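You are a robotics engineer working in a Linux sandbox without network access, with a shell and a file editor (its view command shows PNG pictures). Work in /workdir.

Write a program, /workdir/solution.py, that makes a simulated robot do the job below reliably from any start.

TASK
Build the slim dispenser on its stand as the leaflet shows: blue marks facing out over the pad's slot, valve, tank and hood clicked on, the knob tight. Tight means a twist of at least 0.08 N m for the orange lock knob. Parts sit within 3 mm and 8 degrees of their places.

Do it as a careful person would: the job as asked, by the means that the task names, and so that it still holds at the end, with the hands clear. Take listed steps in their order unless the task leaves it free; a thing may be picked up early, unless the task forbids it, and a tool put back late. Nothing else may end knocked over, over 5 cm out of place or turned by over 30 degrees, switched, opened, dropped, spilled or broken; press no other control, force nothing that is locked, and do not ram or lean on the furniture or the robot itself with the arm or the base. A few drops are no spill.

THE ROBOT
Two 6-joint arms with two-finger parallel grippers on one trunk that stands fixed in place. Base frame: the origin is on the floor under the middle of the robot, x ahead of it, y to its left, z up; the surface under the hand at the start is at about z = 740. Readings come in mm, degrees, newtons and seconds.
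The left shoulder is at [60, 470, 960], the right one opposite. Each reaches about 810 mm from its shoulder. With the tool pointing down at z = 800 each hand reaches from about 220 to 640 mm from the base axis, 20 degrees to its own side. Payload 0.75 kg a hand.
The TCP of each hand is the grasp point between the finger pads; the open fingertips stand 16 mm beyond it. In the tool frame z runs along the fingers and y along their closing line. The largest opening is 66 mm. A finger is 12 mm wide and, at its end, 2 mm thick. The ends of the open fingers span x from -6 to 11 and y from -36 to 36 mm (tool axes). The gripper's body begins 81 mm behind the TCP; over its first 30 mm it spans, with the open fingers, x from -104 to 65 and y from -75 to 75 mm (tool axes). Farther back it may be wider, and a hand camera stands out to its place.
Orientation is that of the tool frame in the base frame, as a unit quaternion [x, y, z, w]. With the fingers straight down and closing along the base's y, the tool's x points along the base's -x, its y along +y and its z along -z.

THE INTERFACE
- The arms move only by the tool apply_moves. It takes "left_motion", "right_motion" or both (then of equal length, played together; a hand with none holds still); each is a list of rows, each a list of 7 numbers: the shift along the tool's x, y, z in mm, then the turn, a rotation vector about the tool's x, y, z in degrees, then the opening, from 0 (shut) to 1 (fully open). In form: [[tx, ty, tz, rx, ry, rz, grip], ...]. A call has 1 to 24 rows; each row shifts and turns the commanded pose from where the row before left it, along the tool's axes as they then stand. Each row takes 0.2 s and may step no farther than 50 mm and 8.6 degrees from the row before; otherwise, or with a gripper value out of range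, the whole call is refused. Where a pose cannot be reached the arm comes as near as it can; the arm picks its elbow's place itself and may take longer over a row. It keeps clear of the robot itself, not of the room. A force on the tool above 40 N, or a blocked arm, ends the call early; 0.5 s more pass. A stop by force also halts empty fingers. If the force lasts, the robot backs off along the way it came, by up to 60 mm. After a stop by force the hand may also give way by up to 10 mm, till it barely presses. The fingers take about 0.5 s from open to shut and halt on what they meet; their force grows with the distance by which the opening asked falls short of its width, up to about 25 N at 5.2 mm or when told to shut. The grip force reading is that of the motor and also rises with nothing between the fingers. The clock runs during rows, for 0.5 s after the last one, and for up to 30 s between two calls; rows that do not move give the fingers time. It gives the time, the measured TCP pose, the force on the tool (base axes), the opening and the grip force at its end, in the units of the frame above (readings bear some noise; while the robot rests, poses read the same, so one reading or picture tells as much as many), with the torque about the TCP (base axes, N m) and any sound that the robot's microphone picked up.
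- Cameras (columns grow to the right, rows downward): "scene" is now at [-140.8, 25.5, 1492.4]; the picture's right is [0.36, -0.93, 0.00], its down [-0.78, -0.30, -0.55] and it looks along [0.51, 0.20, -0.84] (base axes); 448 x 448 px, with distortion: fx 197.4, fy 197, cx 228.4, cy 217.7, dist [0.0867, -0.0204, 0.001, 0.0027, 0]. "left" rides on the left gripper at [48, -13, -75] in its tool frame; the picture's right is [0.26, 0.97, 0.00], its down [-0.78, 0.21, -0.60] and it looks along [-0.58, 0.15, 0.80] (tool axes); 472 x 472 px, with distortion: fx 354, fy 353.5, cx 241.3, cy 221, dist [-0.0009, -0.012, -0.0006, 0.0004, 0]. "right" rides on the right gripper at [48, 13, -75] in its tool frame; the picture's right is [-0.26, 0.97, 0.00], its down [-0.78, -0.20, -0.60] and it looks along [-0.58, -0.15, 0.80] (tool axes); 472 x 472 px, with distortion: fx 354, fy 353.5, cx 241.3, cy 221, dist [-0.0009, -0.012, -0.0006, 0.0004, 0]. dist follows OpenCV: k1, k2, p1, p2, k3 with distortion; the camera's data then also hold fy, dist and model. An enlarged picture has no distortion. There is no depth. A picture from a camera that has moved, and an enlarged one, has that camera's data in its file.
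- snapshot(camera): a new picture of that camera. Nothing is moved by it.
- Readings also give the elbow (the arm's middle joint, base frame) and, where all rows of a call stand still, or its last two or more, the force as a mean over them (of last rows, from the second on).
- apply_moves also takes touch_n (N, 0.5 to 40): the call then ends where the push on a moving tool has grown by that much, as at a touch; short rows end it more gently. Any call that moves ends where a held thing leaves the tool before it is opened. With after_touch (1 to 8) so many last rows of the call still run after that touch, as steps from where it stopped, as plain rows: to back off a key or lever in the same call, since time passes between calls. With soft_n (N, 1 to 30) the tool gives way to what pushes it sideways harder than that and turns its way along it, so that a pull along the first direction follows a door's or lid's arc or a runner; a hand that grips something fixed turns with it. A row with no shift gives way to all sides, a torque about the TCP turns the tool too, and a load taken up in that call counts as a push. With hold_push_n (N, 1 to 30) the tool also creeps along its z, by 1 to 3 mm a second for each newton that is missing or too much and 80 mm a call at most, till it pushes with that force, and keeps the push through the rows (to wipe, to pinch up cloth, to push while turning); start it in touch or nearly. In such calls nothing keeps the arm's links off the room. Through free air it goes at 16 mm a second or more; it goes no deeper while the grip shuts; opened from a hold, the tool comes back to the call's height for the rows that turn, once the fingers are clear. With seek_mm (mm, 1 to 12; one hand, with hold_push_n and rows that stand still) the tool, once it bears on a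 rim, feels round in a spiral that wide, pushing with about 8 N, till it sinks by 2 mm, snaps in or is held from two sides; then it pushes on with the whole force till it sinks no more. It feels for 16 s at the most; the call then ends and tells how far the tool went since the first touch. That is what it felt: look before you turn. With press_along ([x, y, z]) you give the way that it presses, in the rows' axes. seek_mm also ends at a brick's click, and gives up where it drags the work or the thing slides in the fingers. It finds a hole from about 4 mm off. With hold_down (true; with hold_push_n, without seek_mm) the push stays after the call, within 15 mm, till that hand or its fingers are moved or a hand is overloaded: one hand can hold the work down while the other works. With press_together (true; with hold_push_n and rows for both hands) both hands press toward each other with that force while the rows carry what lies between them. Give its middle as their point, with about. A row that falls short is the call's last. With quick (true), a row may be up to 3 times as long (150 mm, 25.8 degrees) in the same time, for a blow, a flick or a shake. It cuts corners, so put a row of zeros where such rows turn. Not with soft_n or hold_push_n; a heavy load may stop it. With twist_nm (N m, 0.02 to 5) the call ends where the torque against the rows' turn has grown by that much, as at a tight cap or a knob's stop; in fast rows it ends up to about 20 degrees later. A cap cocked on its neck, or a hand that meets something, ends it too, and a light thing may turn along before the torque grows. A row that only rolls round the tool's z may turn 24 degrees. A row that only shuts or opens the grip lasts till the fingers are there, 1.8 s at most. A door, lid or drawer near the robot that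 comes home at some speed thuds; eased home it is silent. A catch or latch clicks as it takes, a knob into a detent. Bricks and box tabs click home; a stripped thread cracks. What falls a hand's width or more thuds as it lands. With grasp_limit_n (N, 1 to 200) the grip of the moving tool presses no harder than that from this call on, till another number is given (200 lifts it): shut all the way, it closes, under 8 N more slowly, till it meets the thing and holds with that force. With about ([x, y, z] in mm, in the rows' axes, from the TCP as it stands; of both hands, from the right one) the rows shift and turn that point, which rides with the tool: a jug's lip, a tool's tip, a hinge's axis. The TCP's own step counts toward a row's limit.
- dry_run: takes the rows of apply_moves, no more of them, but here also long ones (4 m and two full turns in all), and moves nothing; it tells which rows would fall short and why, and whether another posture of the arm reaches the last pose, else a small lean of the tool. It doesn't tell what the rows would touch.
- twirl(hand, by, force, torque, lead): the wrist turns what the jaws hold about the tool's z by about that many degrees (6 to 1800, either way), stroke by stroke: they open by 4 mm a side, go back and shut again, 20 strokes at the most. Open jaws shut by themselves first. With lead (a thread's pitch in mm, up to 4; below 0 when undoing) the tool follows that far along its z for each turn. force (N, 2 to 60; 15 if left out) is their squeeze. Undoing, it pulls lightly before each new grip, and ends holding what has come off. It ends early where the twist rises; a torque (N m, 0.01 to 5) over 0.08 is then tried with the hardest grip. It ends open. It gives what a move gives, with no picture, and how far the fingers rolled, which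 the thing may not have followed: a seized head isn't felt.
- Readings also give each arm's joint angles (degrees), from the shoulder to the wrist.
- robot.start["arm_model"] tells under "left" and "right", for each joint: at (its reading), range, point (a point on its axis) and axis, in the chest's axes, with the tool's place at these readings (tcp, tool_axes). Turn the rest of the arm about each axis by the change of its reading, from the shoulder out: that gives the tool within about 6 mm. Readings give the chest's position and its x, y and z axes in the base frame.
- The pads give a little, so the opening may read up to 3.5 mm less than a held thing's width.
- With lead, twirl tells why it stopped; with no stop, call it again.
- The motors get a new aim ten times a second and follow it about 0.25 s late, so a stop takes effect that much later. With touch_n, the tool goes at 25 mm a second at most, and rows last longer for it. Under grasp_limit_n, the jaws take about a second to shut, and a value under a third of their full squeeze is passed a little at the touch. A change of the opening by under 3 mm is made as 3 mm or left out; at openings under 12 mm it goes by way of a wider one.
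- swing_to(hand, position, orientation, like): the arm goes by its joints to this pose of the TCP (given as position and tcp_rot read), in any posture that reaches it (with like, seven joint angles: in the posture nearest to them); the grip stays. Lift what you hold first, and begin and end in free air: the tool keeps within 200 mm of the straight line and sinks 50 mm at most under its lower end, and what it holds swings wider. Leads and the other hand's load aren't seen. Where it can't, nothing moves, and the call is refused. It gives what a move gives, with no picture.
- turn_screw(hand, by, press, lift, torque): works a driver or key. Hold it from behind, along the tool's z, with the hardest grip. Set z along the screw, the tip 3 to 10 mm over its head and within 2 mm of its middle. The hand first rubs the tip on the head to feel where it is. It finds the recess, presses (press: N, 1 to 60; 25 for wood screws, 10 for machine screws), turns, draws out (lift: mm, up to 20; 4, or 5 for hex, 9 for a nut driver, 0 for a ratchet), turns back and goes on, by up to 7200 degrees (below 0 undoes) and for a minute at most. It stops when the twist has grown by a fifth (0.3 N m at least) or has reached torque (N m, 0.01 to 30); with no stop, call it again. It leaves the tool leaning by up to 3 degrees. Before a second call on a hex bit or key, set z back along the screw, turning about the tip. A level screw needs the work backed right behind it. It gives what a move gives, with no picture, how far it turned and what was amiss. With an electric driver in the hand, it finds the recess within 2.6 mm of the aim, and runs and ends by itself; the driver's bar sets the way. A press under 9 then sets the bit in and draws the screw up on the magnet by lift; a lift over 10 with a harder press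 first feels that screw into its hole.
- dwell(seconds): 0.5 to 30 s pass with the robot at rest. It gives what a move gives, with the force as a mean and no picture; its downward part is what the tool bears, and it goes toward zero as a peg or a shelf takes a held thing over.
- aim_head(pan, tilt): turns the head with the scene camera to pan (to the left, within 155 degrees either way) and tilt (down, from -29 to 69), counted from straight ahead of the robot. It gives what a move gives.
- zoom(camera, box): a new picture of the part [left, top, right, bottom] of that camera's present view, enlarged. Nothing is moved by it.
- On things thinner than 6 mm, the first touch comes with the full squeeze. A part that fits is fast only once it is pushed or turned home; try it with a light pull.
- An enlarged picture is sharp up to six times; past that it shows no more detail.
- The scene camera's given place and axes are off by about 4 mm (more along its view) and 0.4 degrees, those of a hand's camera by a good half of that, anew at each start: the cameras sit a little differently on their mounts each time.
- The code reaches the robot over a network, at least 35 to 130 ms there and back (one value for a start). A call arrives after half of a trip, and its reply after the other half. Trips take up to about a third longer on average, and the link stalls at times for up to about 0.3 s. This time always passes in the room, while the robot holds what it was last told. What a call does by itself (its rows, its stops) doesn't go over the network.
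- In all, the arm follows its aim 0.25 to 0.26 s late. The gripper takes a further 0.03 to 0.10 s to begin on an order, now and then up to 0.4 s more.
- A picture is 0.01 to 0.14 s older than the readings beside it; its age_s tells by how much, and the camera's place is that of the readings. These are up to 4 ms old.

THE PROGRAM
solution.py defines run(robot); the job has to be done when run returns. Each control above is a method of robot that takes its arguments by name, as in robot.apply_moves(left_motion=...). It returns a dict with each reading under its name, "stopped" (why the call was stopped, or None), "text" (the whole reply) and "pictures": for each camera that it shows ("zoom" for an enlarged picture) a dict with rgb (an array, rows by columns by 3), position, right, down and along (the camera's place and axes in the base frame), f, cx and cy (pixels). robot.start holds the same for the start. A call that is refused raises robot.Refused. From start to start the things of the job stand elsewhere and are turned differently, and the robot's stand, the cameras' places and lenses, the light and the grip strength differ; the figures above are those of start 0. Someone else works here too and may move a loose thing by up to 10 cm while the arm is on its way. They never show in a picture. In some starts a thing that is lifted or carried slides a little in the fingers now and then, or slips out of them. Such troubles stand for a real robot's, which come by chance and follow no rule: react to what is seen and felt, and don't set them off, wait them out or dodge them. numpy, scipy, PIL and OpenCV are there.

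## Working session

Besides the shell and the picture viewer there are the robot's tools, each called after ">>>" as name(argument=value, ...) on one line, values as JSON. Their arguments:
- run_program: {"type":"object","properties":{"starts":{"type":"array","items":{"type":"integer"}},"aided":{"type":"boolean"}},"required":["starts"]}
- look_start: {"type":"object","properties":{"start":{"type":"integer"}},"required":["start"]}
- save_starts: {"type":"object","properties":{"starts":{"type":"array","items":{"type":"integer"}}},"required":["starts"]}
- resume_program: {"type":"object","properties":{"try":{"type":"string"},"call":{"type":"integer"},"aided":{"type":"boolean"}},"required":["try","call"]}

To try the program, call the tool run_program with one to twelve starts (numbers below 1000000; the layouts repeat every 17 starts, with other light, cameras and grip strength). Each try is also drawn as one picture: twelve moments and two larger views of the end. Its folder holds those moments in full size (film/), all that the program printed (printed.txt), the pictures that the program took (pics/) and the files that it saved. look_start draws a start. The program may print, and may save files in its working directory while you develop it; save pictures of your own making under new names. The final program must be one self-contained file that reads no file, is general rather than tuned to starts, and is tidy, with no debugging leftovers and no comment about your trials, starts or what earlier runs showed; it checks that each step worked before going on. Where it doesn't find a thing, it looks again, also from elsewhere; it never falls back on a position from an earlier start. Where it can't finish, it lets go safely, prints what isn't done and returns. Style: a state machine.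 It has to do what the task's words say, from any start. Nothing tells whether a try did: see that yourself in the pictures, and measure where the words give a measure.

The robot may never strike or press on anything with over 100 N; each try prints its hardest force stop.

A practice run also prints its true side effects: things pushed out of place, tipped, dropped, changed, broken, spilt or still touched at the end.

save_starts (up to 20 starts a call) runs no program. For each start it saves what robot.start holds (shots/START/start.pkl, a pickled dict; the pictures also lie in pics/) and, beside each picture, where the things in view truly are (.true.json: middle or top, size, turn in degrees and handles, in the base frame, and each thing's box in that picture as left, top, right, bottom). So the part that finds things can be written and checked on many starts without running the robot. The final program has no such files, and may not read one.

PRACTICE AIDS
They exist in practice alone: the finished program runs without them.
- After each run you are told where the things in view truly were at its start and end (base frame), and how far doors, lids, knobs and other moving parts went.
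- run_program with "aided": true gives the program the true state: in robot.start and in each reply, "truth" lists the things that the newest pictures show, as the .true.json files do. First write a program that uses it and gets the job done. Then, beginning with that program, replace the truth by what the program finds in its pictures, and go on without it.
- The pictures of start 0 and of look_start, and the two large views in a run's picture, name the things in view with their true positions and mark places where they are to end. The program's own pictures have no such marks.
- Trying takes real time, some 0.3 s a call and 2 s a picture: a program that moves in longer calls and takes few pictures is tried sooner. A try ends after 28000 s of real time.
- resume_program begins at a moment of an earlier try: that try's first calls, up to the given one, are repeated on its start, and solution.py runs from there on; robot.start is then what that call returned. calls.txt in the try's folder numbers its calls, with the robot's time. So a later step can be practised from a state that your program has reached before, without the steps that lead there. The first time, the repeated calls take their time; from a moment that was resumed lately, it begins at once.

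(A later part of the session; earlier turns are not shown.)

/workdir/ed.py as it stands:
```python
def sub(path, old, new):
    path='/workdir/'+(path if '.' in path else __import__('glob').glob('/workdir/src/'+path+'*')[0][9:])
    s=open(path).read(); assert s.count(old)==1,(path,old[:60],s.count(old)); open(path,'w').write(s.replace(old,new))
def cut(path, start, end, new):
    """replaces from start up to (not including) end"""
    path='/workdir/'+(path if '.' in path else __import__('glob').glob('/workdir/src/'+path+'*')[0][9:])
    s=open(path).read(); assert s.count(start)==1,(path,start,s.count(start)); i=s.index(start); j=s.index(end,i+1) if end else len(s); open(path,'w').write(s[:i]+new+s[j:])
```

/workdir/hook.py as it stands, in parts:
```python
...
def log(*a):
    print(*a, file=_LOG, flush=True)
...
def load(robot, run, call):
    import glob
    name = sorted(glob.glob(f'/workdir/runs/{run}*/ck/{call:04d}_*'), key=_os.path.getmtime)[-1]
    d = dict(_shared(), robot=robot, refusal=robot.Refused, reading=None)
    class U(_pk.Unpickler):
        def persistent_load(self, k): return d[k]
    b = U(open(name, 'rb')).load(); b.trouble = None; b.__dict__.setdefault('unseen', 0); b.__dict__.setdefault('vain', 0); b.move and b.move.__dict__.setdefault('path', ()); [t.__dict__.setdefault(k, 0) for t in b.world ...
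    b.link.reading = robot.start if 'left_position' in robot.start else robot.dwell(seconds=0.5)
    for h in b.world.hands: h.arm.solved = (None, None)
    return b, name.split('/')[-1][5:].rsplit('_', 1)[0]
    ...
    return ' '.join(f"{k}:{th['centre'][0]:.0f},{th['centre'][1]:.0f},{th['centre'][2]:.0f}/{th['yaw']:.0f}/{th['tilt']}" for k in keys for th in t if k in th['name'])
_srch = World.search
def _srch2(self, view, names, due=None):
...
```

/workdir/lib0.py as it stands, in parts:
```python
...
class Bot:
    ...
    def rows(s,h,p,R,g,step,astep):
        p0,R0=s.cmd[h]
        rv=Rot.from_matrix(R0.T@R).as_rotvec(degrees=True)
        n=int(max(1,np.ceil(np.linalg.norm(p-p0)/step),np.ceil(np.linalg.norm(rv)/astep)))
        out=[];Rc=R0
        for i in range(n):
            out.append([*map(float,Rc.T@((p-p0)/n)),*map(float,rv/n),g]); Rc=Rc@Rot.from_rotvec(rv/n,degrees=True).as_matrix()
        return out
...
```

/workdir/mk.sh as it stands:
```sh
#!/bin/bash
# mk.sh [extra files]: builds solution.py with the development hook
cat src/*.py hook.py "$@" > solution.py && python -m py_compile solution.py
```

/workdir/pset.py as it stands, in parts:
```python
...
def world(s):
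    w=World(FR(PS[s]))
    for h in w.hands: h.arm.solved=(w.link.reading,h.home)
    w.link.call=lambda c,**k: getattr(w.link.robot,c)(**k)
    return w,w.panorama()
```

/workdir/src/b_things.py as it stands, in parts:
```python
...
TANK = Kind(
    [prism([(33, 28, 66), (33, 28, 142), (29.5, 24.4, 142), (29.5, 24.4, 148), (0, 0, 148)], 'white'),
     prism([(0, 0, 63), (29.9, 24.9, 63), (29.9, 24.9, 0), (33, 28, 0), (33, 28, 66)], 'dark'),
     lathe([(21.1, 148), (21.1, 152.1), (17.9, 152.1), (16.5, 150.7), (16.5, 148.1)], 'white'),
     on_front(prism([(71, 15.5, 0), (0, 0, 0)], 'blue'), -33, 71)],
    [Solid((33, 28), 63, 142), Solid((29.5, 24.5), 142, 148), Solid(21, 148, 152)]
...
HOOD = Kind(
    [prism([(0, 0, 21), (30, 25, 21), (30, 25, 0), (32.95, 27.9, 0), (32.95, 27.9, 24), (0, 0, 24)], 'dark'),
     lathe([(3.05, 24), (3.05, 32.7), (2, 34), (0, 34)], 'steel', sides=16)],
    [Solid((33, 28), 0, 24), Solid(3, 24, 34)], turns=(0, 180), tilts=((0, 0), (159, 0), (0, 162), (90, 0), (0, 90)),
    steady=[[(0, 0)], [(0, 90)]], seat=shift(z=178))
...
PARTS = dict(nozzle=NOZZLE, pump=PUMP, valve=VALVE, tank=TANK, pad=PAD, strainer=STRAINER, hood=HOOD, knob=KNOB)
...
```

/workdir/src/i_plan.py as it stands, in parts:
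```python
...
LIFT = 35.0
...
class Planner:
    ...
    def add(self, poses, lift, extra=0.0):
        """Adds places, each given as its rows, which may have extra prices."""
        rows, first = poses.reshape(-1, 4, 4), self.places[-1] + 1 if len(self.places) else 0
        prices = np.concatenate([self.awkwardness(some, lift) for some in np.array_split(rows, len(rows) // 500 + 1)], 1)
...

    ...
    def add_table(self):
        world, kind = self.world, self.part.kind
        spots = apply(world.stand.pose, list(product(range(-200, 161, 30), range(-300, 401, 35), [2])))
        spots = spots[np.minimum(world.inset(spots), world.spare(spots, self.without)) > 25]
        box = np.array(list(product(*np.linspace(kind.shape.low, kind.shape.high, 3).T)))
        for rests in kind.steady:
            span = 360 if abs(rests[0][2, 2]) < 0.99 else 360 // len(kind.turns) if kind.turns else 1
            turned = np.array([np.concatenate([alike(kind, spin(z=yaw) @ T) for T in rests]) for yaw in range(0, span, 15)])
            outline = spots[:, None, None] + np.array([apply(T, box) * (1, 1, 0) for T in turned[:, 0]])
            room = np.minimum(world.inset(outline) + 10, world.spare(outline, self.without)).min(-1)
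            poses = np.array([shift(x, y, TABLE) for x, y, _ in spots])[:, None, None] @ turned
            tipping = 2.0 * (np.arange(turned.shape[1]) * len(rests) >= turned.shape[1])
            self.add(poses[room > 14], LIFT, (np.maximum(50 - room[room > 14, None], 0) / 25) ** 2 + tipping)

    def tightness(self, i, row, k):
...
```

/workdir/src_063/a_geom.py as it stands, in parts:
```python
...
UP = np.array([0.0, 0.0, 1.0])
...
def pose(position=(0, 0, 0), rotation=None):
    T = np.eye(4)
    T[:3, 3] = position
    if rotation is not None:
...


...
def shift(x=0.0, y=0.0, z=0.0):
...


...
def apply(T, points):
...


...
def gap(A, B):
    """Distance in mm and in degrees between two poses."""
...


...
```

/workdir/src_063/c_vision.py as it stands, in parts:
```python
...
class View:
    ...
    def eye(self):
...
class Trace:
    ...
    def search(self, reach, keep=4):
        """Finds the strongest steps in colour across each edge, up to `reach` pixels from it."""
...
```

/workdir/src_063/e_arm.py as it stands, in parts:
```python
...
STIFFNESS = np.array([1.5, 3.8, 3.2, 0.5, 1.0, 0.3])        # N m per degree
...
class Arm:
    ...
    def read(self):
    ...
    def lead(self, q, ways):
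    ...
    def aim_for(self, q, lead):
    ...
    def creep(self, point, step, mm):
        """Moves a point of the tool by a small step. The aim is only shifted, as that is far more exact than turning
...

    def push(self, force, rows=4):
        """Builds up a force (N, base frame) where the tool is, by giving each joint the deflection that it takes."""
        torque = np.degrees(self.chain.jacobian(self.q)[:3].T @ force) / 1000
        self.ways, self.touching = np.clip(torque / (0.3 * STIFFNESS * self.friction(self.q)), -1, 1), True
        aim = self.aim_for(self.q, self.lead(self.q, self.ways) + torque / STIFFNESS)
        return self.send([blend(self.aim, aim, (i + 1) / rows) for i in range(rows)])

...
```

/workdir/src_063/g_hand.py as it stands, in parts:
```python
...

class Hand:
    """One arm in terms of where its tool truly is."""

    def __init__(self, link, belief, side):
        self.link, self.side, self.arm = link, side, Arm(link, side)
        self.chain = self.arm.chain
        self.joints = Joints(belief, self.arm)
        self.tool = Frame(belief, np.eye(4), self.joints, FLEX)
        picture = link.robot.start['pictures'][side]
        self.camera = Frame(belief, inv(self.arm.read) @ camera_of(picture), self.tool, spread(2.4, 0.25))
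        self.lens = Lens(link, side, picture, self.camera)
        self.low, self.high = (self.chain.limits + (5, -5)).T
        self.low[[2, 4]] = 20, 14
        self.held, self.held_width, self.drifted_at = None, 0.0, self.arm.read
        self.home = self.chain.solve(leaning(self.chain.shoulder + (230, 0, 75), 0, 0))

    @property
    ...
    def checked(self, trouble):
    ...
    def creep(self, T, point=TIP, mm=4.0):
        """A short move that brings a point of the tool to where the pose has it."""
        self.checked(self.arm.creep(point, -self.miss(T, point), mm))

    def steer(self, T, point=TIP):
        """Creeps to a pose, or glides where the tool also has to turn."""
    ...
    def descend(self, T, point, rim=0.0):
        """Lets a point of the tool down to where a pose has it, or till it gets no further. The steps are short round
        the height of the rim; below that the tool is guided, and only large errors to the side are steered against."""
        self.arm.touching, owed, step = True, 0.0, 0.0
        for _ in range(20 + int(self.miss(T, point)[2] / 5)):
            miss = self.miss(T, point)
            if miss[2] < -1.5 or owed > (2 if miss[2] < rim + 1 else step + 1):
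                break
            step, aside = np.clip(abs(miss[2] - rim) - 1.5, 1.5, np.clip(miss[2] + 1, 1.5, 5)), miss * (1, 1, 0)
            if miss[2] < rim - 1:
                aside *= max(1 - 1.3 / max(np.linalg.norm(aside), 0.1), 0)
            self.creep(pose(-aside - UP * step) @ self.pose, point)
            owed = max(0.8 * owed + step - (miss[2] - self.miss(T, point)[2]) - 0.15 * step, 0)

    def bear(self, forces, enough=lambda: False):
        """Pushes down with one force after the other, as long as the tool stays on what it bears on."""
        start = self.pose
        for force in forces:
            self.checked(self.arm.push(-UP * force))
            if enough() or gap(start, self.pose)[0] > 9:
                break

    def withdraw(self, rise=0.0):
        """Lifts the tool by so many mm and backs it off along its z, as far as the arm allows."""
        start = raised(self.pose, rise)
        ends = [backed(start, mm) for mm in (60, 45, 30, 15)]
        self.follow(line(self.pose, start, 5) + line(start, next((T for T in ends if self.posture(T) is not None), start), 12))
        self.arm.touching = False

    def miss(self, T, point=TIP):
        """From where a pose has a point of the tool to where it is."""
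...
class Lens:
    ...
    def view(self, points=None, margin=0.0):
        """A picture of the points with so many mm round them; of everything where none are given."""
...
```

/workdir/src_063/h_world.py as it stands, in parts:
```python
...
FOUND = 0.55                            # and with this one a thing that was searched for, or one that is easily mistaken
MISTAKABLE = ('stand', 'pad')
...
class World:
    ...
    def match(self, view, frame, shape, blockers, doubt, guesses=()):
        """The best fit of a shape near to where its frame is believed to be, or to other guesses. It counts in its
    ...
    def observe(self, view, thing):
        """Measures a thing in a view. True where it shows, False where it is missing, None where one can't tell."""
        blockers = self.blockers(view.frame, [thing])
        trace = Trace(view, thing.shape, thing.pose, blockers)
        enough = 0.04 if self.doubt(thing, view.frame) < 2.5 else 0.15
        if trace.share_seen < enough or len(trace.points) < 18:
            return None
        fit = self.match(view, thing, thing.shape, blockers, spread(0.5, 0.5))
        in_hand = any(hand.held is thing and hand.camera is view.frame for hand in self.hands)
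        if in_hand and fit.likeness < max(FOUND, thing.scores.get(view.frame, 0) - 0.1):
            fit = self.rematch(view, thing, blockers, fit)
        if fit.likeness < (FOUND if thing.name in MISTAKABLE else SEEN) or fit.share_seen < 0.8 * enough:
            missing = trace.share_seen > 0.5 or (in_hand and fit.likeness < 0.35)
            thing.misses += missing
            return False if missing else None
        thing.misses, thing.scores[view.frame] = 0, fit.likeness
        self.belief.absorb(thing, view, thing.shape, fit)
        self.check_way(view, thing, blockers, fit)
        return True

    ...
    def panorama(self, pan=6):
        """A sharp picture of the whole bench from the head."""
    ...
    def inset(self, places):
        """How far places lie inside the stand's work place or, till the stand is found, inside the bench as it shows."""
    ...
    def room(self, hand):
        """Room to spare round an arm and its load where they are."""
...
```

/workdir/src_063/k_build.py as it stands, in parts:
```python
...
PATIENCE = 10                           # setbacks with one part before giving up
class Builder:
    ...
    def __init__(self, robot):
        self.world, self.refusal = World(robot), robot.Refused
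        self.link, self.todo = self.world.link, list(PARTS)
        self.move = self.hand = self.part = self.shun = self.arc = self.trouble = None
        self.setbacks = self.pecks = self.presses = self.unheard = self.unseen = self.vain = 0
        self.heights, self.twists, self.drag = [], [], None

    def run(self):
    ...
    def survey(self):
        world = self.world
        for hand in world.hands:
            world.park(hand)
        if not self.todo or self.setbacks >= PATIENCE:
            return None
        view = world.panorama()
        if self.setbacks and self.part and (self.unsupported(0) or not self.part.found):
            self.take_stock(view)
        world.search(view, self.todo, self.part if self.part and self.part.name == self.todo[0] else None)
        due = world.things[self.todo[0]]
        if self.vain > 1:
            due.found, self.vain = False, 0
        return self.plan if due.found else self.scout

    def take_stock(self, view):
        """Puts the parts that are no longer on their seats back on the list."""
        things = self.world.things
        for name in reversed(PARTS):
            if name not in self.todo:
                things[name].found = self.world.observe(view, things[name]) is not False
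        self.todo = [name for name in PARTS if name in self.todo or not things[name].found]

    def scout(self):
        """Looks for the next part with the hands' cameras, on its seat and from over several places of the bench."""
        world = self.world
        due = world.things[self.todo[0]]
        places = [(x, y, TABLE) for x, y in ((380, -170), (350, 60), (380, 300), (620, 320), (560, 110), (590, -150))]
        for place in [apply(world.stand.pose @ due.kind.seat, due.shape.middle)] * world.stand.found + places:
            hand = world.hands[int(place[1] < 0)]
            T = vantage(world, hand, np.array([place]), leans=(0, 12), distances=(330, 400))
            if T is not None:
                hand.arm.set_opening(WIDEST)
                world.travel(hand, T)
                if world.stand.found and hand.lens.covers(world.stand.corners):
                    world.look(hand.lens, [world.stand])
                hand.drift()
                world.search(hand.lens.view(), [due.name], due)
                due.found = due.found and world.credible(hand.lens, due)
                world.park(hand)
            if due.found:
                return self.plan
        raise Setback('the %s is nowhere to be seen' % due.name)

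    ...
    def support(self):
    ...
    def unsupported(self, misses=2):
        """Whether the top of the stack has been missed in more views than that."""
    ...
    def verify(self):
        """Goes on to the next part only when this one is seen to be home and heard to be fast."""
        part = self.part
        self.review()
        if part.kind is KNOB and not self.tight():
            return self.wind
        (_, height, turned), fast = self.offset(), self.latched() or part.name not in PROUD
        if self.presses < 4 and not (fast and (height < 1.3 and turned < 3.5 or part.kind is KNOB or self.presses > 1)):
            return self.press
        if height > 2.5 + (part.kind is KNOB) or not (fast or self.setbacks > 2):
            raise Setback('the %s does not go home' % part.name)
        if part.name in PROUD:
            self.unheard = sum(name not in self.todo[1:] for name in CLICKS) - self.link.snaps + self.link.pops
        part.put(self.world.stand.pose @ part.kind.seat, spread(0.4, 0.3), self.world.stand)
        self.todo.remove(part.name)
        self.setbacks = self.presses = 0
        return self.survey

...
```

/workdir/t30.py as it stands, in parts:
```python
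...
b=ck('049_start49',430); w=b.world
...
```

```bash
cd /workdir; cat > t52.py <<'E'
import glob,re,sys,numpy as np
np.set_printoptions(suppress=True,precision=1,linewidth=200)
def vec(l,k): return np.array(re.search(k+r'\[([^\]]*)\]',l).group(1).split(),float)
for r in sorted(glob.glob('runs/0%s*_start*'%sys.argv[2])):
    try: L=open(r+'/log.txt').read().split('\n')
    except: continue
    al=''
    for i,l in enumerate(L):
        if l.startswith('ALIGN'): al=' '.join(l.split()[2:5])
        if l.startswith('CLICK '+sys.argv[1]):
            prev=[x for x in L[:i] if re.match(r'  t\d+ [lr]\d',x)][-2:]
            nxt=[]
            for x in L[i+1:]:
                if re.match(r'  t\d+ [lr]\d',x): nxt.append(x)
                elif re.match('[A-Z]',x): break
            p0=vec(prev[0],' at')
            print(r[5:],al,l.split('[')[1].split(']')[0],'|',' '.join(f"{(vec(x,' at')-p0)}{'S' if 'snap' in x else ''}{'P' if 'pop' in x else ''}" for x in prev[1:]+nxt), vec(nxt[-2],' F') if len(nxt)>1 else '')
E
python t52.py tank '[56][2-9]' | sed 's/\[ */[/g; s/  */ /g' | cut -c1-170
```

```text
052_start52 left 56.9 55 1.3 2.2 1.5 | [0. -0.2 0.1] [0.7 0.1 -0.3] [-0.5 -1.8 -1.4]S [-0.6 -1.9 -1.3] [-1.8 4.4 21.2]
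052_start53 left 56.7 35 0.7 2.1 1.4 | [-0.2 -0.1 -0.1] [0.1 0.3 -0.4] [0.6 -0.1 -0.8]S [0.3 -1.3 -1.4] [2.7 -1.4 20.7]
052_start54 right 60.1 20 0.6 1.8 0.6 | [0.1 0.2 -0.1] [0.2 0.2 -0.4] [-1.2 0.1 -1.8]S [-1.2 0.1 -1.8] [-7.9 -6.8 24.9]
052_start55 left 56.9 26 2.1 1.5 0.4 | [0.2 0.1 -0.2] [0.7 -0.2 -0.4] [0.6 0.7 -1.4]S [0.6 0.5 -1.4] [-3. 4.8 22. ]
052_start56 right 59.5 36 0.1 1.4 0.6 | [0.4 -0.1 -0.4] [0.3 -0.4 -0.8] [1.1 0.5 -2.3]S [0.6 0.6 -1.8] [-2.5 0.1 20.3]
058_start57 left 56.6 15 0.7 1.9 1. | [-0.2 -0.1 -0.1] [0. -0.1 -1. ] [1. -1.3 -2.4]S [0.9 -1.7 -2.1] [3.6 -5.5 21.6]
058_start58 right 59.7 19 0.6 1.5 0.5 | [0.3 0.2 -0.4] [0. 0.9 -0.9] [-0.3 1.4 -2. ]S [-0.8 1. -1.7] [-9. -8.3 20.6]
058_start59 right 60.0 35 0.3 0.3 0.4 | [-0.1 -0.9 -1.5] [-0.1 -0.8 -1.8] [-1.3 -1.1 -3. ]S [-1.2 -1.3 -2.8] [-2.2 -2.3 22.3]
058_start60 right 59.7 34 0.4 1.2 0.7 | [-0.8 -0.2 0.1] [-1.1 -0.6 -0.3] [-0.1 -0.1 -1.3]S [-0.3 0.1 -0.9] [2.9 4.9 19.2]
058_start61 left 56.7 46 0.5 1.7 0.3 | [-0.1 0.3 -2.3] [-0.2 0.4 -2.7] [0. -0.7 -4. ]S [0. -0.7 -3.5] [1.1 -0.7 20. ]
058_start62 right 59.6 34 0.5 1.7 0.7 | [0.1 0.4 -0.2] [0. -0.1 -0.4] [-0.1 -0.4 -1.7]S [-0.3 -0.5 -1.6] [-3.5 -3.6 26.5]
058_start64 right 59.6 34 0.4 1.5 1.2 | [0.4 0.3 -0.6] [1.1 0.4 -0.9] [-1.5 1.5 -2.8]S [-2.2 1.5 -2. ] [-7.2 -5.6 24.6]
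058_start65 left 56.7 35 1.6 1.5 1.5 | [-0.1 0.4 0.1] [0.1 0.8 -0.4] [-0.2 0.1 -1. ]S [-0.3 -0.4 -1.3] [1.2 -2.8 20.1]
058_start66 left 56.7 35 0.5 1.9 0.4 | [0.2 0. -0.1] [0.3 0. -0.3] [-0.3 -1.3 -1.6]S [-0.7 -1.7 -1.5] [2.5 -1.6 21.9]
058_start67 right 59.5 34 1.8 1.1 1. | [0.5 0.5 -0.1] [1. 1.6 -0.3] [1.1 0.5 -2. ]S [0.7 0.5 -1.9] [-9.1 -10.3 23.9]
058_start68 left 56.9 25 0.5 2. 1.2 | [0. -0.1 -0.2] [0.3 0.2 -0.4] [1.5 -0.3 -1.1]S [1.4 -0.3 -1. ] [2.2 -1.8 19.7]
064_start69 left 56.6 55 1. 1.6 1. | [0.4 0.3 -0.2] [1. 1. -0.3] [0.7 0.8 -1.4]S [0.4 0.9 -1.4] [-1.8 2.1 22.4]
064_start70 left 56.8 35 0.1 2.1 1.8 | [0.2 -0.3 0.1] [1.2 -0.7 -0.1] [-0.1 -0.5 -1. ]S [-0.6 -0.9 -1.6] [-5.1 7. 22.8]
064_start72 left 56.9 25 0.8 1.9 0.6 | [0.5 0.3 0. ] [1.3 0.8 -0.3] [1.2 0.3 -1.1]S [1.1 0. -1.1] [0.5 -0.9 20.9]
064_start73 right 59.6 36 0.6 2. 1. | [-0.3 -2. -6.9] [-0.2 -2.2 -8. ] [-2.7 -0.2 -9.1]S [-3.1 -0.1 -8.7] [-5.2 -1. 21.3]
064_start75 right 59.8 19 0.2 1.9 1.5 | [0.1 -0.7 -4.4] [-0.9 0.7 -5.6] [-1.5 1.8 -6.9]S [-2.2 1.9 -6.4] [-5.6 -7.2 20.8]
064_start76 right 60.0 36 0.5 1.2 2. | [1. 5.5 0.1] [1.4 9.8 -0.2] [1.9 13.8 -0.6] [3.7 17.2 -0.7] [4.1 22.4 4.3] [-10. -14.3 26.6]
064_start76 left 59.7 35 0.3 1.8 1.1 | [0.1 -0.6 -0.1] [0.3 -0.7 -0.3] [-0.4 -0.4 -2.1]S [-0.7 -0.5 -2. ] [-4.6 5.3 25. ]
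064_start77 right 59.9 34 0.5 1.9 1.2 | [-0.5 -1.2 -6.9] [-0.5 -1.9 -7.8] [-1.3 -1.8 -8.7]S [-1.6 -1.9 -8.3] [-4.1 -3. 21.2]
064_start78 right 56.9 35 0.7 1.7 0.6 | [0. -0.3 0.1] [0.3 -0.5 0. ] [-0.2 -1. -0.9]S [-0.5 -0.3 -1.1] [-2.4 -6.8 23.1]
064_start79 right 59.5 34 0.5 1.7 1.3 | [0.3 0.3 -0.2] [1. -0.2 -0.6] [0.8 -1.2 -2.2]S [0.2 -1.4 -1.9] [-3.1 -2. 26.4]
```

```bash
cd /workdir; awk '/^ALIGN tank right/{f=1} f{print} /^RELEASE tank/&&f{exit}' runs/064_start76/log.txt | grep "^  t" | cut -c1-130; echo;  awk '/^ALIGN tank right/{f=1} f{print} /^RELEASE tank/&&f{exit}' runs/064_start77/log.txt | grep "^  t" | cut -c1-130 | tail -12; grep -h "stock" runs/06[4]_*/log.txt runs/058*/log.txt | awk '$4<0.55{print $2,$3,$4}' | sort | uniq -c | head -40;  grep -h "stock" runs/06[4]_*/log.txt runs/058*/log.txt | awk '{print $2}' | sort | uniq -c
```

```text
  t312 r3 at[ 415.4   72.1 1014.2] lag[ 3.7 14.  23.8  0.2  0.1 -0.1] F[-4.4 -3.9 -2.4] w58.5    
  t317 r17 at[411.9  69.7 955.7] lag[ 1.5 10.7 15.  -0.3  0.6  0.1] F[0.9 0.5 0.2] w58.5    
  t319 r4 at[409.4  66.8 942.8] lag[ 0.8 11.4 15.  -0.3  0.6  0.1] F[-1.   0.4  1.1] w58.5    
  t320 r2 at[407.6  66.5 935.4] lag[ 1.1 10.9 14.3 -0.4  0.6  0.2] F[ 0.7  0.1 -1.1] w58.5    
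  t322 r1 at[407.2  66.7 932.3] lag[ 1.8 11.1 15.4 -0.3  0.6  0.1] F[-0.2  0.   0.1] w58.5    
  t322 r1 at[407.2  66.8 932.1] lag[ 2.1 11.2 14.5 -0.3  0.6  0.1] F[ 1.6 -0.1  0.6] w58.5    
  t323 r1 at[407.4  67.  931.1] lag[ 2.1 11.3 14.4 -0.4  0.7  0.1] F[0.2 0.  0.8] w58.5    
  t324 r1 at[407.5  67.1 930.9] lag[ 2.3 11.4 13.4 -0.5  0.6  0. ] F[ 0.2 -1.1  1.4] w58.5    
  t325 r1 at[407.8  67.  925.9] lag[ 2.2 11.7 17.3 -0.2  0.6 -0.1] F[-2.  -2.9  1.8] w58.5    
  t326 r1 at[407.8  67.2 925.9] lag[ 2.4 11.7 16.1 -0.3  0.6  0.1] F[-1.5 -2.8  1.9] w58.5    
  t326 r1 at[407.9  67.4 925.9] lag[ 2.6 11.8 15.  -0.4  0.5  0.1] F[-2.2 -2.1  1.5] w58.5    
  t328 r4 at[408.9  72.9 926. ] lag[ 2.1 11.4 11.1 -0.9  0.4  0.5] F[-2.2 -5.1  4.9] w58.5    
  t330 r4 at[409.3  77.2 925.7] lag[-0.3  7.7 -7.5 -2.9  0.6  1.2] F[-5.6 -7.4 14.1] w58.5    
  t331 r4 at[409.8  81.2 925.3] lag[ -3.    3.2 -27.   -4.7   1.    1.5] F[-7.  -9.7 19.1] w58.6    
  t333 r4 at[411.6  84.6 925.2] lag[ -6.6  -1.5 -47.7  -6.6   1.8   1.8] F[-10.  -14.3  26.6] w58.8    
  t334 r4 at[412.   89.8 930.2] lag[ 4.6 13.6 30.6  0.7 -0.5  0.1] F[-1.8 -2.3 -0.6] w58.9    

  t236 r5 at[ 465.2   27.9 1008.6] lag[-5.2  1.3 13.3  1.1 -1.   0.3] F[ 4.5  4.5 -0.3] w58.4    
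  t240 r14 at[460.6  27.3 957.2] lag[-2.2  1.5 -3.9  0.   0.3  0.3] F[0.8 0.  0.4] w58.4    
  t242 r2 at[459.1  27.3 945.7] lag[ 6.4 -0.8  1.9  0.3 -0.2 -0.4] F[-3.1 -3.1 -1.6] w58.4    
  t243 r2 at[464.8  28.2 942.5] lag[ 6.1 -1.   1.9  0.4 -0.3 -0.4] F[-4.1 -3.4 -2.2] w58.4    
  t245 r1 at[465.4  28.5 939.1] lag[ 6.1 -0.8  3.   0.6 -0.5 -0.3] F[-3.6 -3.2 -0.3] w58.4    
  t246 r1 at[466.2  28.5 937.5] lag[ 5.7 -0.5  3.3  0.6 -0.5 -0.3] F[-3.9 -2.4 -1.4] w58.4    
  t246 r1 at[466.5  29.3 937.9] lag[-0.1  3.8  7.8  0.7 -0.6  0.2] F[-1.3 -2.9 -1. ] w58.4    
  t247 r1 at[465.9  30.5 938.5] lag[-0.3  3.1  9.1  0.9 -0.7  0.3] F[-2.4 -1.8 -2.3] w58.4    
  t248 r4 at[465.4  29.3 931.6] lag[ -1.2  -3.  -10.7  -0.8   0.7  -0.1] F[1.8 2.4 3.7] w58.4    
  t250 r4 at[465.4  28.6 930.7] lag[ -4.3  -7.9 -35.3  -3.4   1.3   0.8] F[-1.  -1.8 14.3] w58.4    
  t252 r4 at[464.6  28.7 929.8] lag[ -6.  -13.  -54.   -5.    2.2   1. ] F[-4.1 -3.  21.2] w58.2    heard: snap 
  t253 r4 at[464.3  28.6 930.2] lag[ 2.   0.3  7.7  0.9 -0.7 -0.2] F[-5.  -3.3 -0.5] w58.2    
      1 nozzle 0.84 0.51
      1 pump 0.63 0.12
      1 pump 0.65 0.37
      1 pump 0.67 0.54
      1 pump 1.0 0.41
      1 valve 0.53 0.05
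      1 valve 1.0 0.06
      1 valve 1.0 0.39
     29 hood
     24 nozzle
     77 pad
     90 pump
     24 strainer
     85 tank
     67 valve
```

```bash
cd /workdir; grep "stock" runs/0[56]*/log.txt | awk '$5<0.6{print $1,$3,$4,$5}' | cut -c6- | head -30; cat src/f_belief.py | sed -n 1,139p
```

```text
058_start58/log.txt: pump 0.66 0.56
058_start58/log.txt: pump 0.66 0.55
058_start58/log.txt: pump 0.66 0.56
058_start60/log.txt: pump 0.67 0.55
058_start60/log.txt: pump 0.67 0.54
058_start63/log.txt: pump 0.65 0.57
058_start65/log.txt: pump 0.66 0.58
058_start65/log.txt: pump 0.66 0.59
058_start67/log.txt: nozzle 0.84 0.51
058_start67/log.txt: pump 1.0 0.41
058_start67/log.txt: pump 0.65 0.37
058_start67/log.txt: valve 1.0 0.39
064_start69/log.txt: pump 0.65 0.56
064_start69/log.txt: pump 0.65 0.59
064_start72/log.txt: pump 0.66 0.59
064_start72/log.txt: pump 0.66 0.59
064_start72/log.txt: pump 0.65 0.59
064_start74/log.txt: pump 0.64 0.57
064_start74/log.txt: pump 0.65 0.59
064_start74/log.txt: pump 0.65 0.59
064_start74/log.txt: pump 0.65 0.59
064_start74/log.txt: pump 0.65 0.56
064_start74/log.txt: pump 0.65 0.59
064_start74/log.txt: pump 0.65 0.59
064_start76/log.txt: pump 0.67 0.59
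064_start76/log.txt: pump 0.65 0.59
064_start76/log.txt: pump 0.65 0.58
064_start76/log.txt: valve 0.53 0.05
064_start76/log.txt: pump 0.63 0.12
064_start76/log.txt: valve 1.0 0.06


# --------------------------------------------------------------------------- what is known, and how well

def lever(arm):
    """Carries a shift and turn over to a point that lies `arm` away."""
    M = np.eye(6)
    M[:3, 3:] = np.radians(np.cross(arm, np.eye(3)))
    return M


def spread(mm, degrees):
    return np.diag(np.r_[np.ones(3) * mm, np.ones(3) * degrees] ** 2)


class Belief:
    """One Kalman filter over the errors of all frames: cameras, joints, tools and things."""

    def __init__(self):
        self.frames, self.cover = [], np.zeros((0, 0))

    def enrol(self, frame, cover):
        self.frames.append(frame)
        self.cover = np.pad(self.cover, (0, 6))
        self.cover[-6:, -6:] = cover
        return slice(len(self.cover) - 6, len(self.cover))

    def slopes(self, frame, pivot):
        """How a frame shifts and turns at the pivot with each of the errors."""
        J = np.zeros((6, len(self.cover)))
        while isinstance(frame, Frame):
            J[:, frame.slot] = frame.slopes(pivot)
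            frame = frame.parent
        return J

    def between(self, frame, other, pivot):
        J = self.slopes(frame, pivot) - self.slopes(other, pivot)
        return J, J @ self.cover @ J.T

    def absorb(self, frame, view, shape, fit):
        """Takes in a fit of the shape that belongs to the frame."""
        middle = apply(fit.pose, shape.middle)
        ray, depth = unit(middle - view.eye), np.linalg.norm(middle - view.eye)
        floor = spread(0.15, np.degrees(0.15 / shape.radius))
        floor[:3, :3] += np.outer(ray, ray) * (0.12 * depth / shape.radius) ** 2
        damping = np.linalg.inv(np.eye(6) + fit.weight @ floor)
        weight, pull = damping @ fit.weight, damping @ fit.pull
        J, cover = self.between(frame, view.frame, middle)
        gain = self.cover @ J.T @ np.linalg.inv(np.eye(6) + weight @ cover)
        seen, done = inv(view.camera) @ fit.pose, np.zeros(len(self.cover))
        for _ in range(3):
            step = gain @ (weight @ (change(shape, frame.pose, view.camera @ seen) + J @ done) + pull) - done
            for each in self.frames:
                each.correct(step[each.slot])
            done += step
        self.cover -= gain @ weight @ J @ self.cover
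        self.cover = (self.cover + self.cover.T) / 2


class Frame:
    """A pose relative to a parent (None: the base frame) whose error the belief tracks, in its own axes."""

    def __init__(self, belief, local, parent, cover):
        self.belief, self.local, self.parent = belief, local, parent
        self.slot = belief.enrol(self, cover)

    @property
    def pose(self):
        return self.local if self.parent is None else self.parent.pose @ self.local

    def slopes(self, pivot):
        T = self.pose
        return lever(pivot - T[:3, 3]) @ np.kron(np.eye(2), T[:3, :3])

    def correct(self, step):
        self.local = self.local @ pose(step[:3], turn(step[3:]))

    def loosen(self, cover, pivot):
        """Adds doubt, given in the base frame's axes about the pivot."""
        own = np.linalg.inv(self.slopes(pivot))
        self.belief.cover[self.slot, self.slot] += own @ cover @ own.T

    def fade(self, share):
        self.belief.cover[self.slot] *= share
        self.belief.cover[:, self.slot] *= share

    def hang_on(self, parent):
        """Makes the frame go along with another parent from now on."""
        T, belief = self.pose, self.belief
        rows = np.linalg.solve(self.slopes(T[:3, 3]), belief.between(self, parent, T[:3, 3])[0])
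        belief.cover[self.slot] = rows @ belief.cover
        belief.cover[:, self.slot] = belief.cover @ rows.T
        self.parent, self.local = parent, T if parent is None else inv(parent.pose) @ T


class Joints(Frame):
    """The tool as the joint readings place it, once each joint's own offset is added."""

    def __init__(self, belief, arm):
        super().__init__(belief, None, None, np.diag([1.0, 1.0, 1.5, 2.5, 2.5, 2.5]) ** 2)
        self.arm, self.offsets, self.known = arm, np.zeros(6), (None, None)

    @property
    def pose(self):
        q = self.arm.q + self.offsets
        if not np.array_equal(q, self.known[0]):
            self.known = q, self.arm.chain.tool(q)
        return self.known[1]

    def slopes(self, pivot):
        return lever(pivot - self.pose[:3, 3]) @ self.arm.chain.jacobian(self.arm.q + self.offsets)

    def correct(self, step):
        self.offsets = self.offsets + step


class Thing(Frame):
    def __init__(self, belief, name, kind):
        super().__init__(belief, np.eye(4), None, np.zeros((6, 6)))
        self.name, self.kind, self.shape, self.found = name, kind, kind.shape, False
        self.misses = 0                 # the number of views in a row that should have shown it and did not
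        self.scores = {}                # how well it last fitted in each camera
        self.sure = 0.0                 # how clearly it has been seen which way round it lies; 1 settles that

    @property
    def middle(self):
        return apply(self.pose, self.shape.middle)

    @property
    def corners(self):
        low, high = self.shape.low, self.shape.high
        return apply(self.pose, [(x, y, z) for x in (low[0], high[0]) for y in (low[1], high[1]) for z in (low[2], high[2])])

    def put(self, T, cover, parent=None):
        """Forgets what was known and starts anew from this pose."""
        self.parent, self.local, self.found = parent, T if parent is None else inv(parent.pose) @ T, True
        self.misses = 0
        self.fade(0.0)
        self.loosen(cover, self.middle)
```

```bash
cd /workdir; python - <<'E'
from ed import *
sub('g','''        self.checked(self.arm.creep(point, -self.miss(T, point), mm))
''','''        self.checked(self.arm.creep(point, -self.miss(T, point), mm))
        self.landed, self.veer = self.pose, np.zeros(3)
''')
cut('g','    def bear(self, forces','    def withdraw','''    def bear(self, forces, enough=lambda: False):
        """Pushes down with one force after the other, as long as the tool stays on what it bears on. Where it strays
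        from the place that it crept to, the next push works against that."""
        start = self.pose
        for force in forces:
            astray = beyond(self.miss(self.landed) * (1, 1, 0), 1.5)
            self.veer += astray
            self.checked(self.arm.push(-UP * force, -astray - self.veer))
            if enough() or gap(start, self.pose)[0] > 9 or np.linalg.norm(self.miss(self.landed)[:2]) > 7:
                break

''')
sub('g','''                aside *= max(1 - 1.3 / max(np.linalg.norm(aside), 0.1), 0)
''','''                aside = beyond(aside, 1.3)
''')
sub('g','''        self.held, self.held_width, self.drifted_at = None, 0.0, self.arm.read
''','''        self.held, self.held_width, self.drifted_at = None, 0.0, self.arm.read
        self.landed, self.veer = self.pose, np.zeros(3)
''')
sub('g','''class Hand:
''','''def beyond(vector, mm):
    """What is left of a vector past its first so many mm."""
    return vector * max(1 - mm / max(np.linalg.norm(vector), 0.1), 0)


class Hand:
''')
sub('e','''    def push(self, force, rows=4):
        """Builds up a force (N, base frame) where the tool is, by giving each joint the deflection that it takes."""''','''    def push(self, force, shifted, rows=4):
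        """Builds up a force (N, base frame) so far from where the tool is, by giving each joint the deflection that it takes."""''')
sub('e','''        aim = self.aim_for(self.q, self.lead(self.q, self.ways) + torque / STIFFNESS)
''','''        aim = pose(shifted) @ self.aim_for(self.q, self.lead(self.q, self.ways) + torque / STIFFNESS)
''')
sub('h','''        if fit.likeness < (FOUND if thing.name in MISTAKABLE''','''        thing.scores[view.frame] = fit.likeness
        if fit.likeness < (FOUND if thing.name in MISTAKABLE''')
sub('h','''        thing.misses, thing.scores[view.frame] = 0, fit.likeness
''','''        thing.misses = 0
''')
cut('k','        if not self.todo or self.setbacks >= PATIENCE:','        due = world.things[self.todo[0]]','''        view = world.panorama()
        self.take_stock(view)
        if not self.todo or self.setbacks >= PATIENCE:
            return None
        world.search(view, self.todo, self.part if self.part and self.part.name == self.todo[0] else None)
''')
cut('k','    def take_stock(self, view):','    def scout(self):','''    def take_stock(self, view):
        """Puts the parts that are no longer on their seats back on the list, going by how well each first showed there."""
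        things = self.world.things
        for part in [things[name] for name in reversed(PARTS) if name not in self.todo]:
            seen = self.world.observe(view, part)
            if seen is not None:
                first = self.showings.setdefault(part.name, part.scores[view.frame])
                part.found = seen or part.scores[view.frame] >= 0.6 * first
        self.todo = [name for name in PARTS if name in self.todo or not things[name].found]

''')
sub('k','''        self.heights, self.twists, self.drag = [], [], None
''','''        self.heights, self.twists, self.drag, self.showings = [], [], None, {}
''')
sub('k','''        self.todo.remove(part.name)
''','''        self.todo.remove(part.name)
        self.showings.pop(part.name, None)
''')
sub('i','''            self.add(poses[room > 14], LIFT, (np.maximum(50 - room[room > 14, None], 0) / 25) ** 2 + tipping)
''','''            brink = np.maximum(60 + 1.5 * apply(rests[0], box)[:, 2].max() - world.inset(spots), 0) / 100
            detour = np.linalg.norm(spots - self.part.middle, axis=1) + np.linalg.norm(spots - world.stand.middle, axis=1)
            price = (np.maximum(50 - room, 0) / 25) ** 2 + (brink ** 2 + detour / 400)[:, None]
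            self.add(poses[room > 14], LIFT, price[room > 14, None] + tipping)
''')
sub('hook.py',"b.__dict__.setdefault('vain', 0);","b.__dict__.setdefault('vain', 0); b.__dict__.setdefault('showings', {}); [h.__dict__.setdefault('landed', np.eye(4)) for h in b.world.hands];")
cut('hook.py',"_srch = World.search",None,"")
E
grep -n "unsupported" src/*.py; cat t6.py | head -60
cat > t53.py <<'E'
import glob,re
for r in sorted(glob.glob('runs/0[4-6]*_start*')):
    try: L=open(r+'/log.txt').read().split('\n')
    except: continue
    if L and L[0].startswith('RESUMED'): continue
    for i,l in enumerate(L):
        if 'left the tool' in l:
            j=max(k for k in range(i) if L[k].startswith('LIFT'))
            g=[x for x in L[:j] if x.startswith('  t')][-1]
            print(r[5:], g[:36], '->', l[:38], l[l.index('stopped'):][:18], [x for x in L[:i] if x.startswith('APPROACH')][-1][9:22])
E
python t53.py
```

```text
src/k_build.py:198:    def unsupported(self, misses=2):
src/k_build.py:233:        aside = askew or self.setbacks >= PATIENCE or self.unsupported()
src/k_build.py:290:        if self.unsupported():
exec(open('t4.py').read().split('for s in map')[0])
def fake(s):
    w=World(FR(R[17+s%17])); tr=truth(s)
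    for h in w.hands: h.arm.solved=(w.link.reading,h.home)
    for k,T in tr.items(): w.things[k].put(T,spread(1,1))
    w.things['neighbour'].put(w.stand.pose,spread(0,0),w.stand)
    x,y=w.stand.pose[:2,3]; w.outline=np.float32([(x-230,y-345),(x+330,y-345),(x+330,y+800),(x-230,y+800)])
    return w
def wl(T): return round(angle(T[:3,2],-UP)*(1 if T[2,0]<.01 else -1))
def show(pl,m):
    if m is None: return 'NONE'
    c,st=pl.solved()
    return f'{c:.1f} '+'+'.join(f"{'lr'[a[0]]}{pl.grips[a[2]].width:.0f}({wl(pl.rows[a[1]]@pl.grips[a[2]].pose)},{wl(pl.rows[b[1]]@pl.grips[a[2]].pose)})" for a,b in zip(st[::2],st[1::2]))
if __name__=='__main__':
  print({k:len(grips(k)) for k in PARTS})
  for s in map(int,sys.argv[1:]) if sys.argv[1:] else range(17):
    w=fake(s); t=time.time(); out=[]
    for k in PARTS:
        p=w.things[k]; pl=Planner(w,p); m=pl.first_move()
        if m is None or m.cost>3 or k=='tank': out.append(k[:4]+' '+show(pl,m))
        p.put(w.stand.pose@p.kind.seat,spread(1,1))
    print(s,f'{time.time()-t:.0f}s',*out,sep=' | ',flush=True)
040_start7   t518 l1 at[289.7 260.5 756.9] lag[ ->   t895 l24 at[472.4 133.6 966.8] lag[  stopped in row 23  knob left 26.
046_start44   t480 r1 at[ 436.8 -275.3  792.1] l ->   t484 r19 at[ 451.6 -211.4  865.7] la stopped in row 5 ( strainer righ
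052_start55   t558 l1 at[465.3 208.6 759.4] lag[ ->   t880 l12 at[421.2  86.7 967.7] lag[  stopped in row 4 ( knob left 26.
058_start57   t297 l1 at[522.8 428.  877.1] lag[ ->   t301 l20 at[512.3 320.7 936.7] lag[  stopped in row 6 ( tank left 56 
058_start58   t600 l1 at[290.5 262.9 756. ] lag[ ->   t964 l12 at[467.4 130.4 967.4] lag[1 stopped in row 12  knob left 26.
058_start62   t576 l1 at[470.4  93.9 751.7] lag[ ->   t582 l21 at[ 459.9  -29.5 1007.7] la stopped in row 18  knob left 26.
058_start67   t616 l1 at[446.4 137.6 753.3] lag[ ->   t1033 l24 at[464.3  36.8 963.9] lag[ stopped in row 17  knob left 26.
058_start68   t50 r1 at[488.9   6.  771.8] lag[- ->   t52 r5 at[490.5   7.9 806.5] lag[ 1. stopped in row 5 ( nozzle right 
058_start68   t562 l1 at[291.8 135.9 784.7] lag[ ->   t568 l24 at[336.  108.6 945.4] lag[  stopped in row 17  strainer left
064_start70   t722 l1 at[370.1 113.5 759.4] lag[ ->   t1084 l24 at[468.8  47.4 960.7] lag[ stopped in row 24  knob left 26.
064_start71   t236 l1 at[454.9 302.5 787.5] lag[ ->   t249 l7 at[387.4 206.8 927.2] lag[-2 stopped in row 7 ( tank left 59 
064_start74   t247 l1 at[308.2 445.4 792.5] lag[ ->   t259 l5 at[400.8 468.1 989.1] lag[ 3 stopped in row 5 ( tank left 59 
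```

```bash
cd /workdir; python - <<'E'
from ed import *
sub('k','''    def unsupported(self, misses=2):
        """Whether the top of the stack has been missed in more views than that."""
        return self.support().kind in (TANK, HOOD) and self.support().name not in self.todo and self.support().misses > misses
''','''    def unsupported(self):
        """Whether the top of the stack has been missed in several views."""
        return self.support().kind in (TANK, HOOD) and self.support().name not in self.todo and self.support().misses > 2
''')
sub('t6.py',"""    return f'{c:.1f} '+""","""    return f'{c:.1f} '+str([(pl.rows[b[1]]@shift(z=20)-pl.world.stand.pose)[:2,3].round().astype(int).tolist() for b in st[1:-1:2]])+""")
E
(python t6.py 0 1 2 3 4 5 6 7 8 > /tmp/o1 &  python t6.py 9 10 11 12 13 14 15 16 > /tmp/o2; wait); cat /tmp/o1 /tmp/o2 | cut -c1-330
```

```text
{'nozzle': 38, 'pump': 38, 'valve': 38, 'tank': 112, 'pad': 76, 'strainer': 38, 'hood': 89, 'knob': 38}
0 | 3s | tank 13.5 [[-50, 260]]l59(20,-70)+l56(25,25) | pad 3.3 []l46(55,55)
1 | 5s | tank 12.0 [[10, 120]]l59(-35,55)+l56(55,55) | hood 9.0 [[-140, 15]]l56(15,15)+r56(45,45)
2 | 3s | tank 8.5 [[40, 155]]l59(-35,55)+l56(35,35)
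3 | 5s | tank 12.7 [[10, 155]]l59(-20,70)+l56(55,55) | hood 8.7 [[-140, 15]]l56(25,25)+r56(45,45)
4 | 3s | tank 9.3 [[10, 190]]l59(-35,55)+l56(25,25) | pad 3.3 []l46(55,55) | hood 4.7 []l56(-15,-15)
5 | 3s | tank 4.1 []r59(35,-55) | hood 7.8 []l56(45,45)
6 | 3s | tank 9.7 [[40, 155]]l59(-20,70)+l56(25,25) | pad 3.3 []l46(55,55)
7 | 2s | tank 6.3 []r59(-20,70)
8 | 2s | tank NONE | pad 3.3 []l46(55,55)
{'nozzle': 38, 'pump': 38, 'valve': 38, 'tank': 112, 'pad': 76, 'strainer': 38, 'hood': 89, 'knob': 38}
9 | 0s | tank 3.3 []r59(-35,55)
10 | 4s | nozz NONE | tank 13.2 [[20, 265]]l3(35,35)+r59(45,-45)
11 | 4s | tank 3.1 []r59(-35,55) | hood 6.4 [[-80, 120]]l56(15,15)+r56(35,35)
12 | 5s | tank 14.9 [[-110, 36]]l3(35,35)+r59(-20,70) | pad 11.4 [[-171, -92]]r46(25,15)+l46(-20,70)
13 | 6s | tank 14.2 [[-36, 244]]l3(45,45)+r59(35,-55) | hood 5.8 [[-110, 120]]l56(25,25)+r56(35,35)
14 | 2s | tank 10.2 [[40, 120]]l59(-20,70)+l56(35,35)
15 | 3s | tank 10.0 [[10, 120]]l59(-35,55)+l56(35,35)
16 | 0s | tank 3.3 []r59(-35,55)
```

```bash
cd /workdir; ./mk.sh; cp -r src src_065
```

```text
(no output)
```

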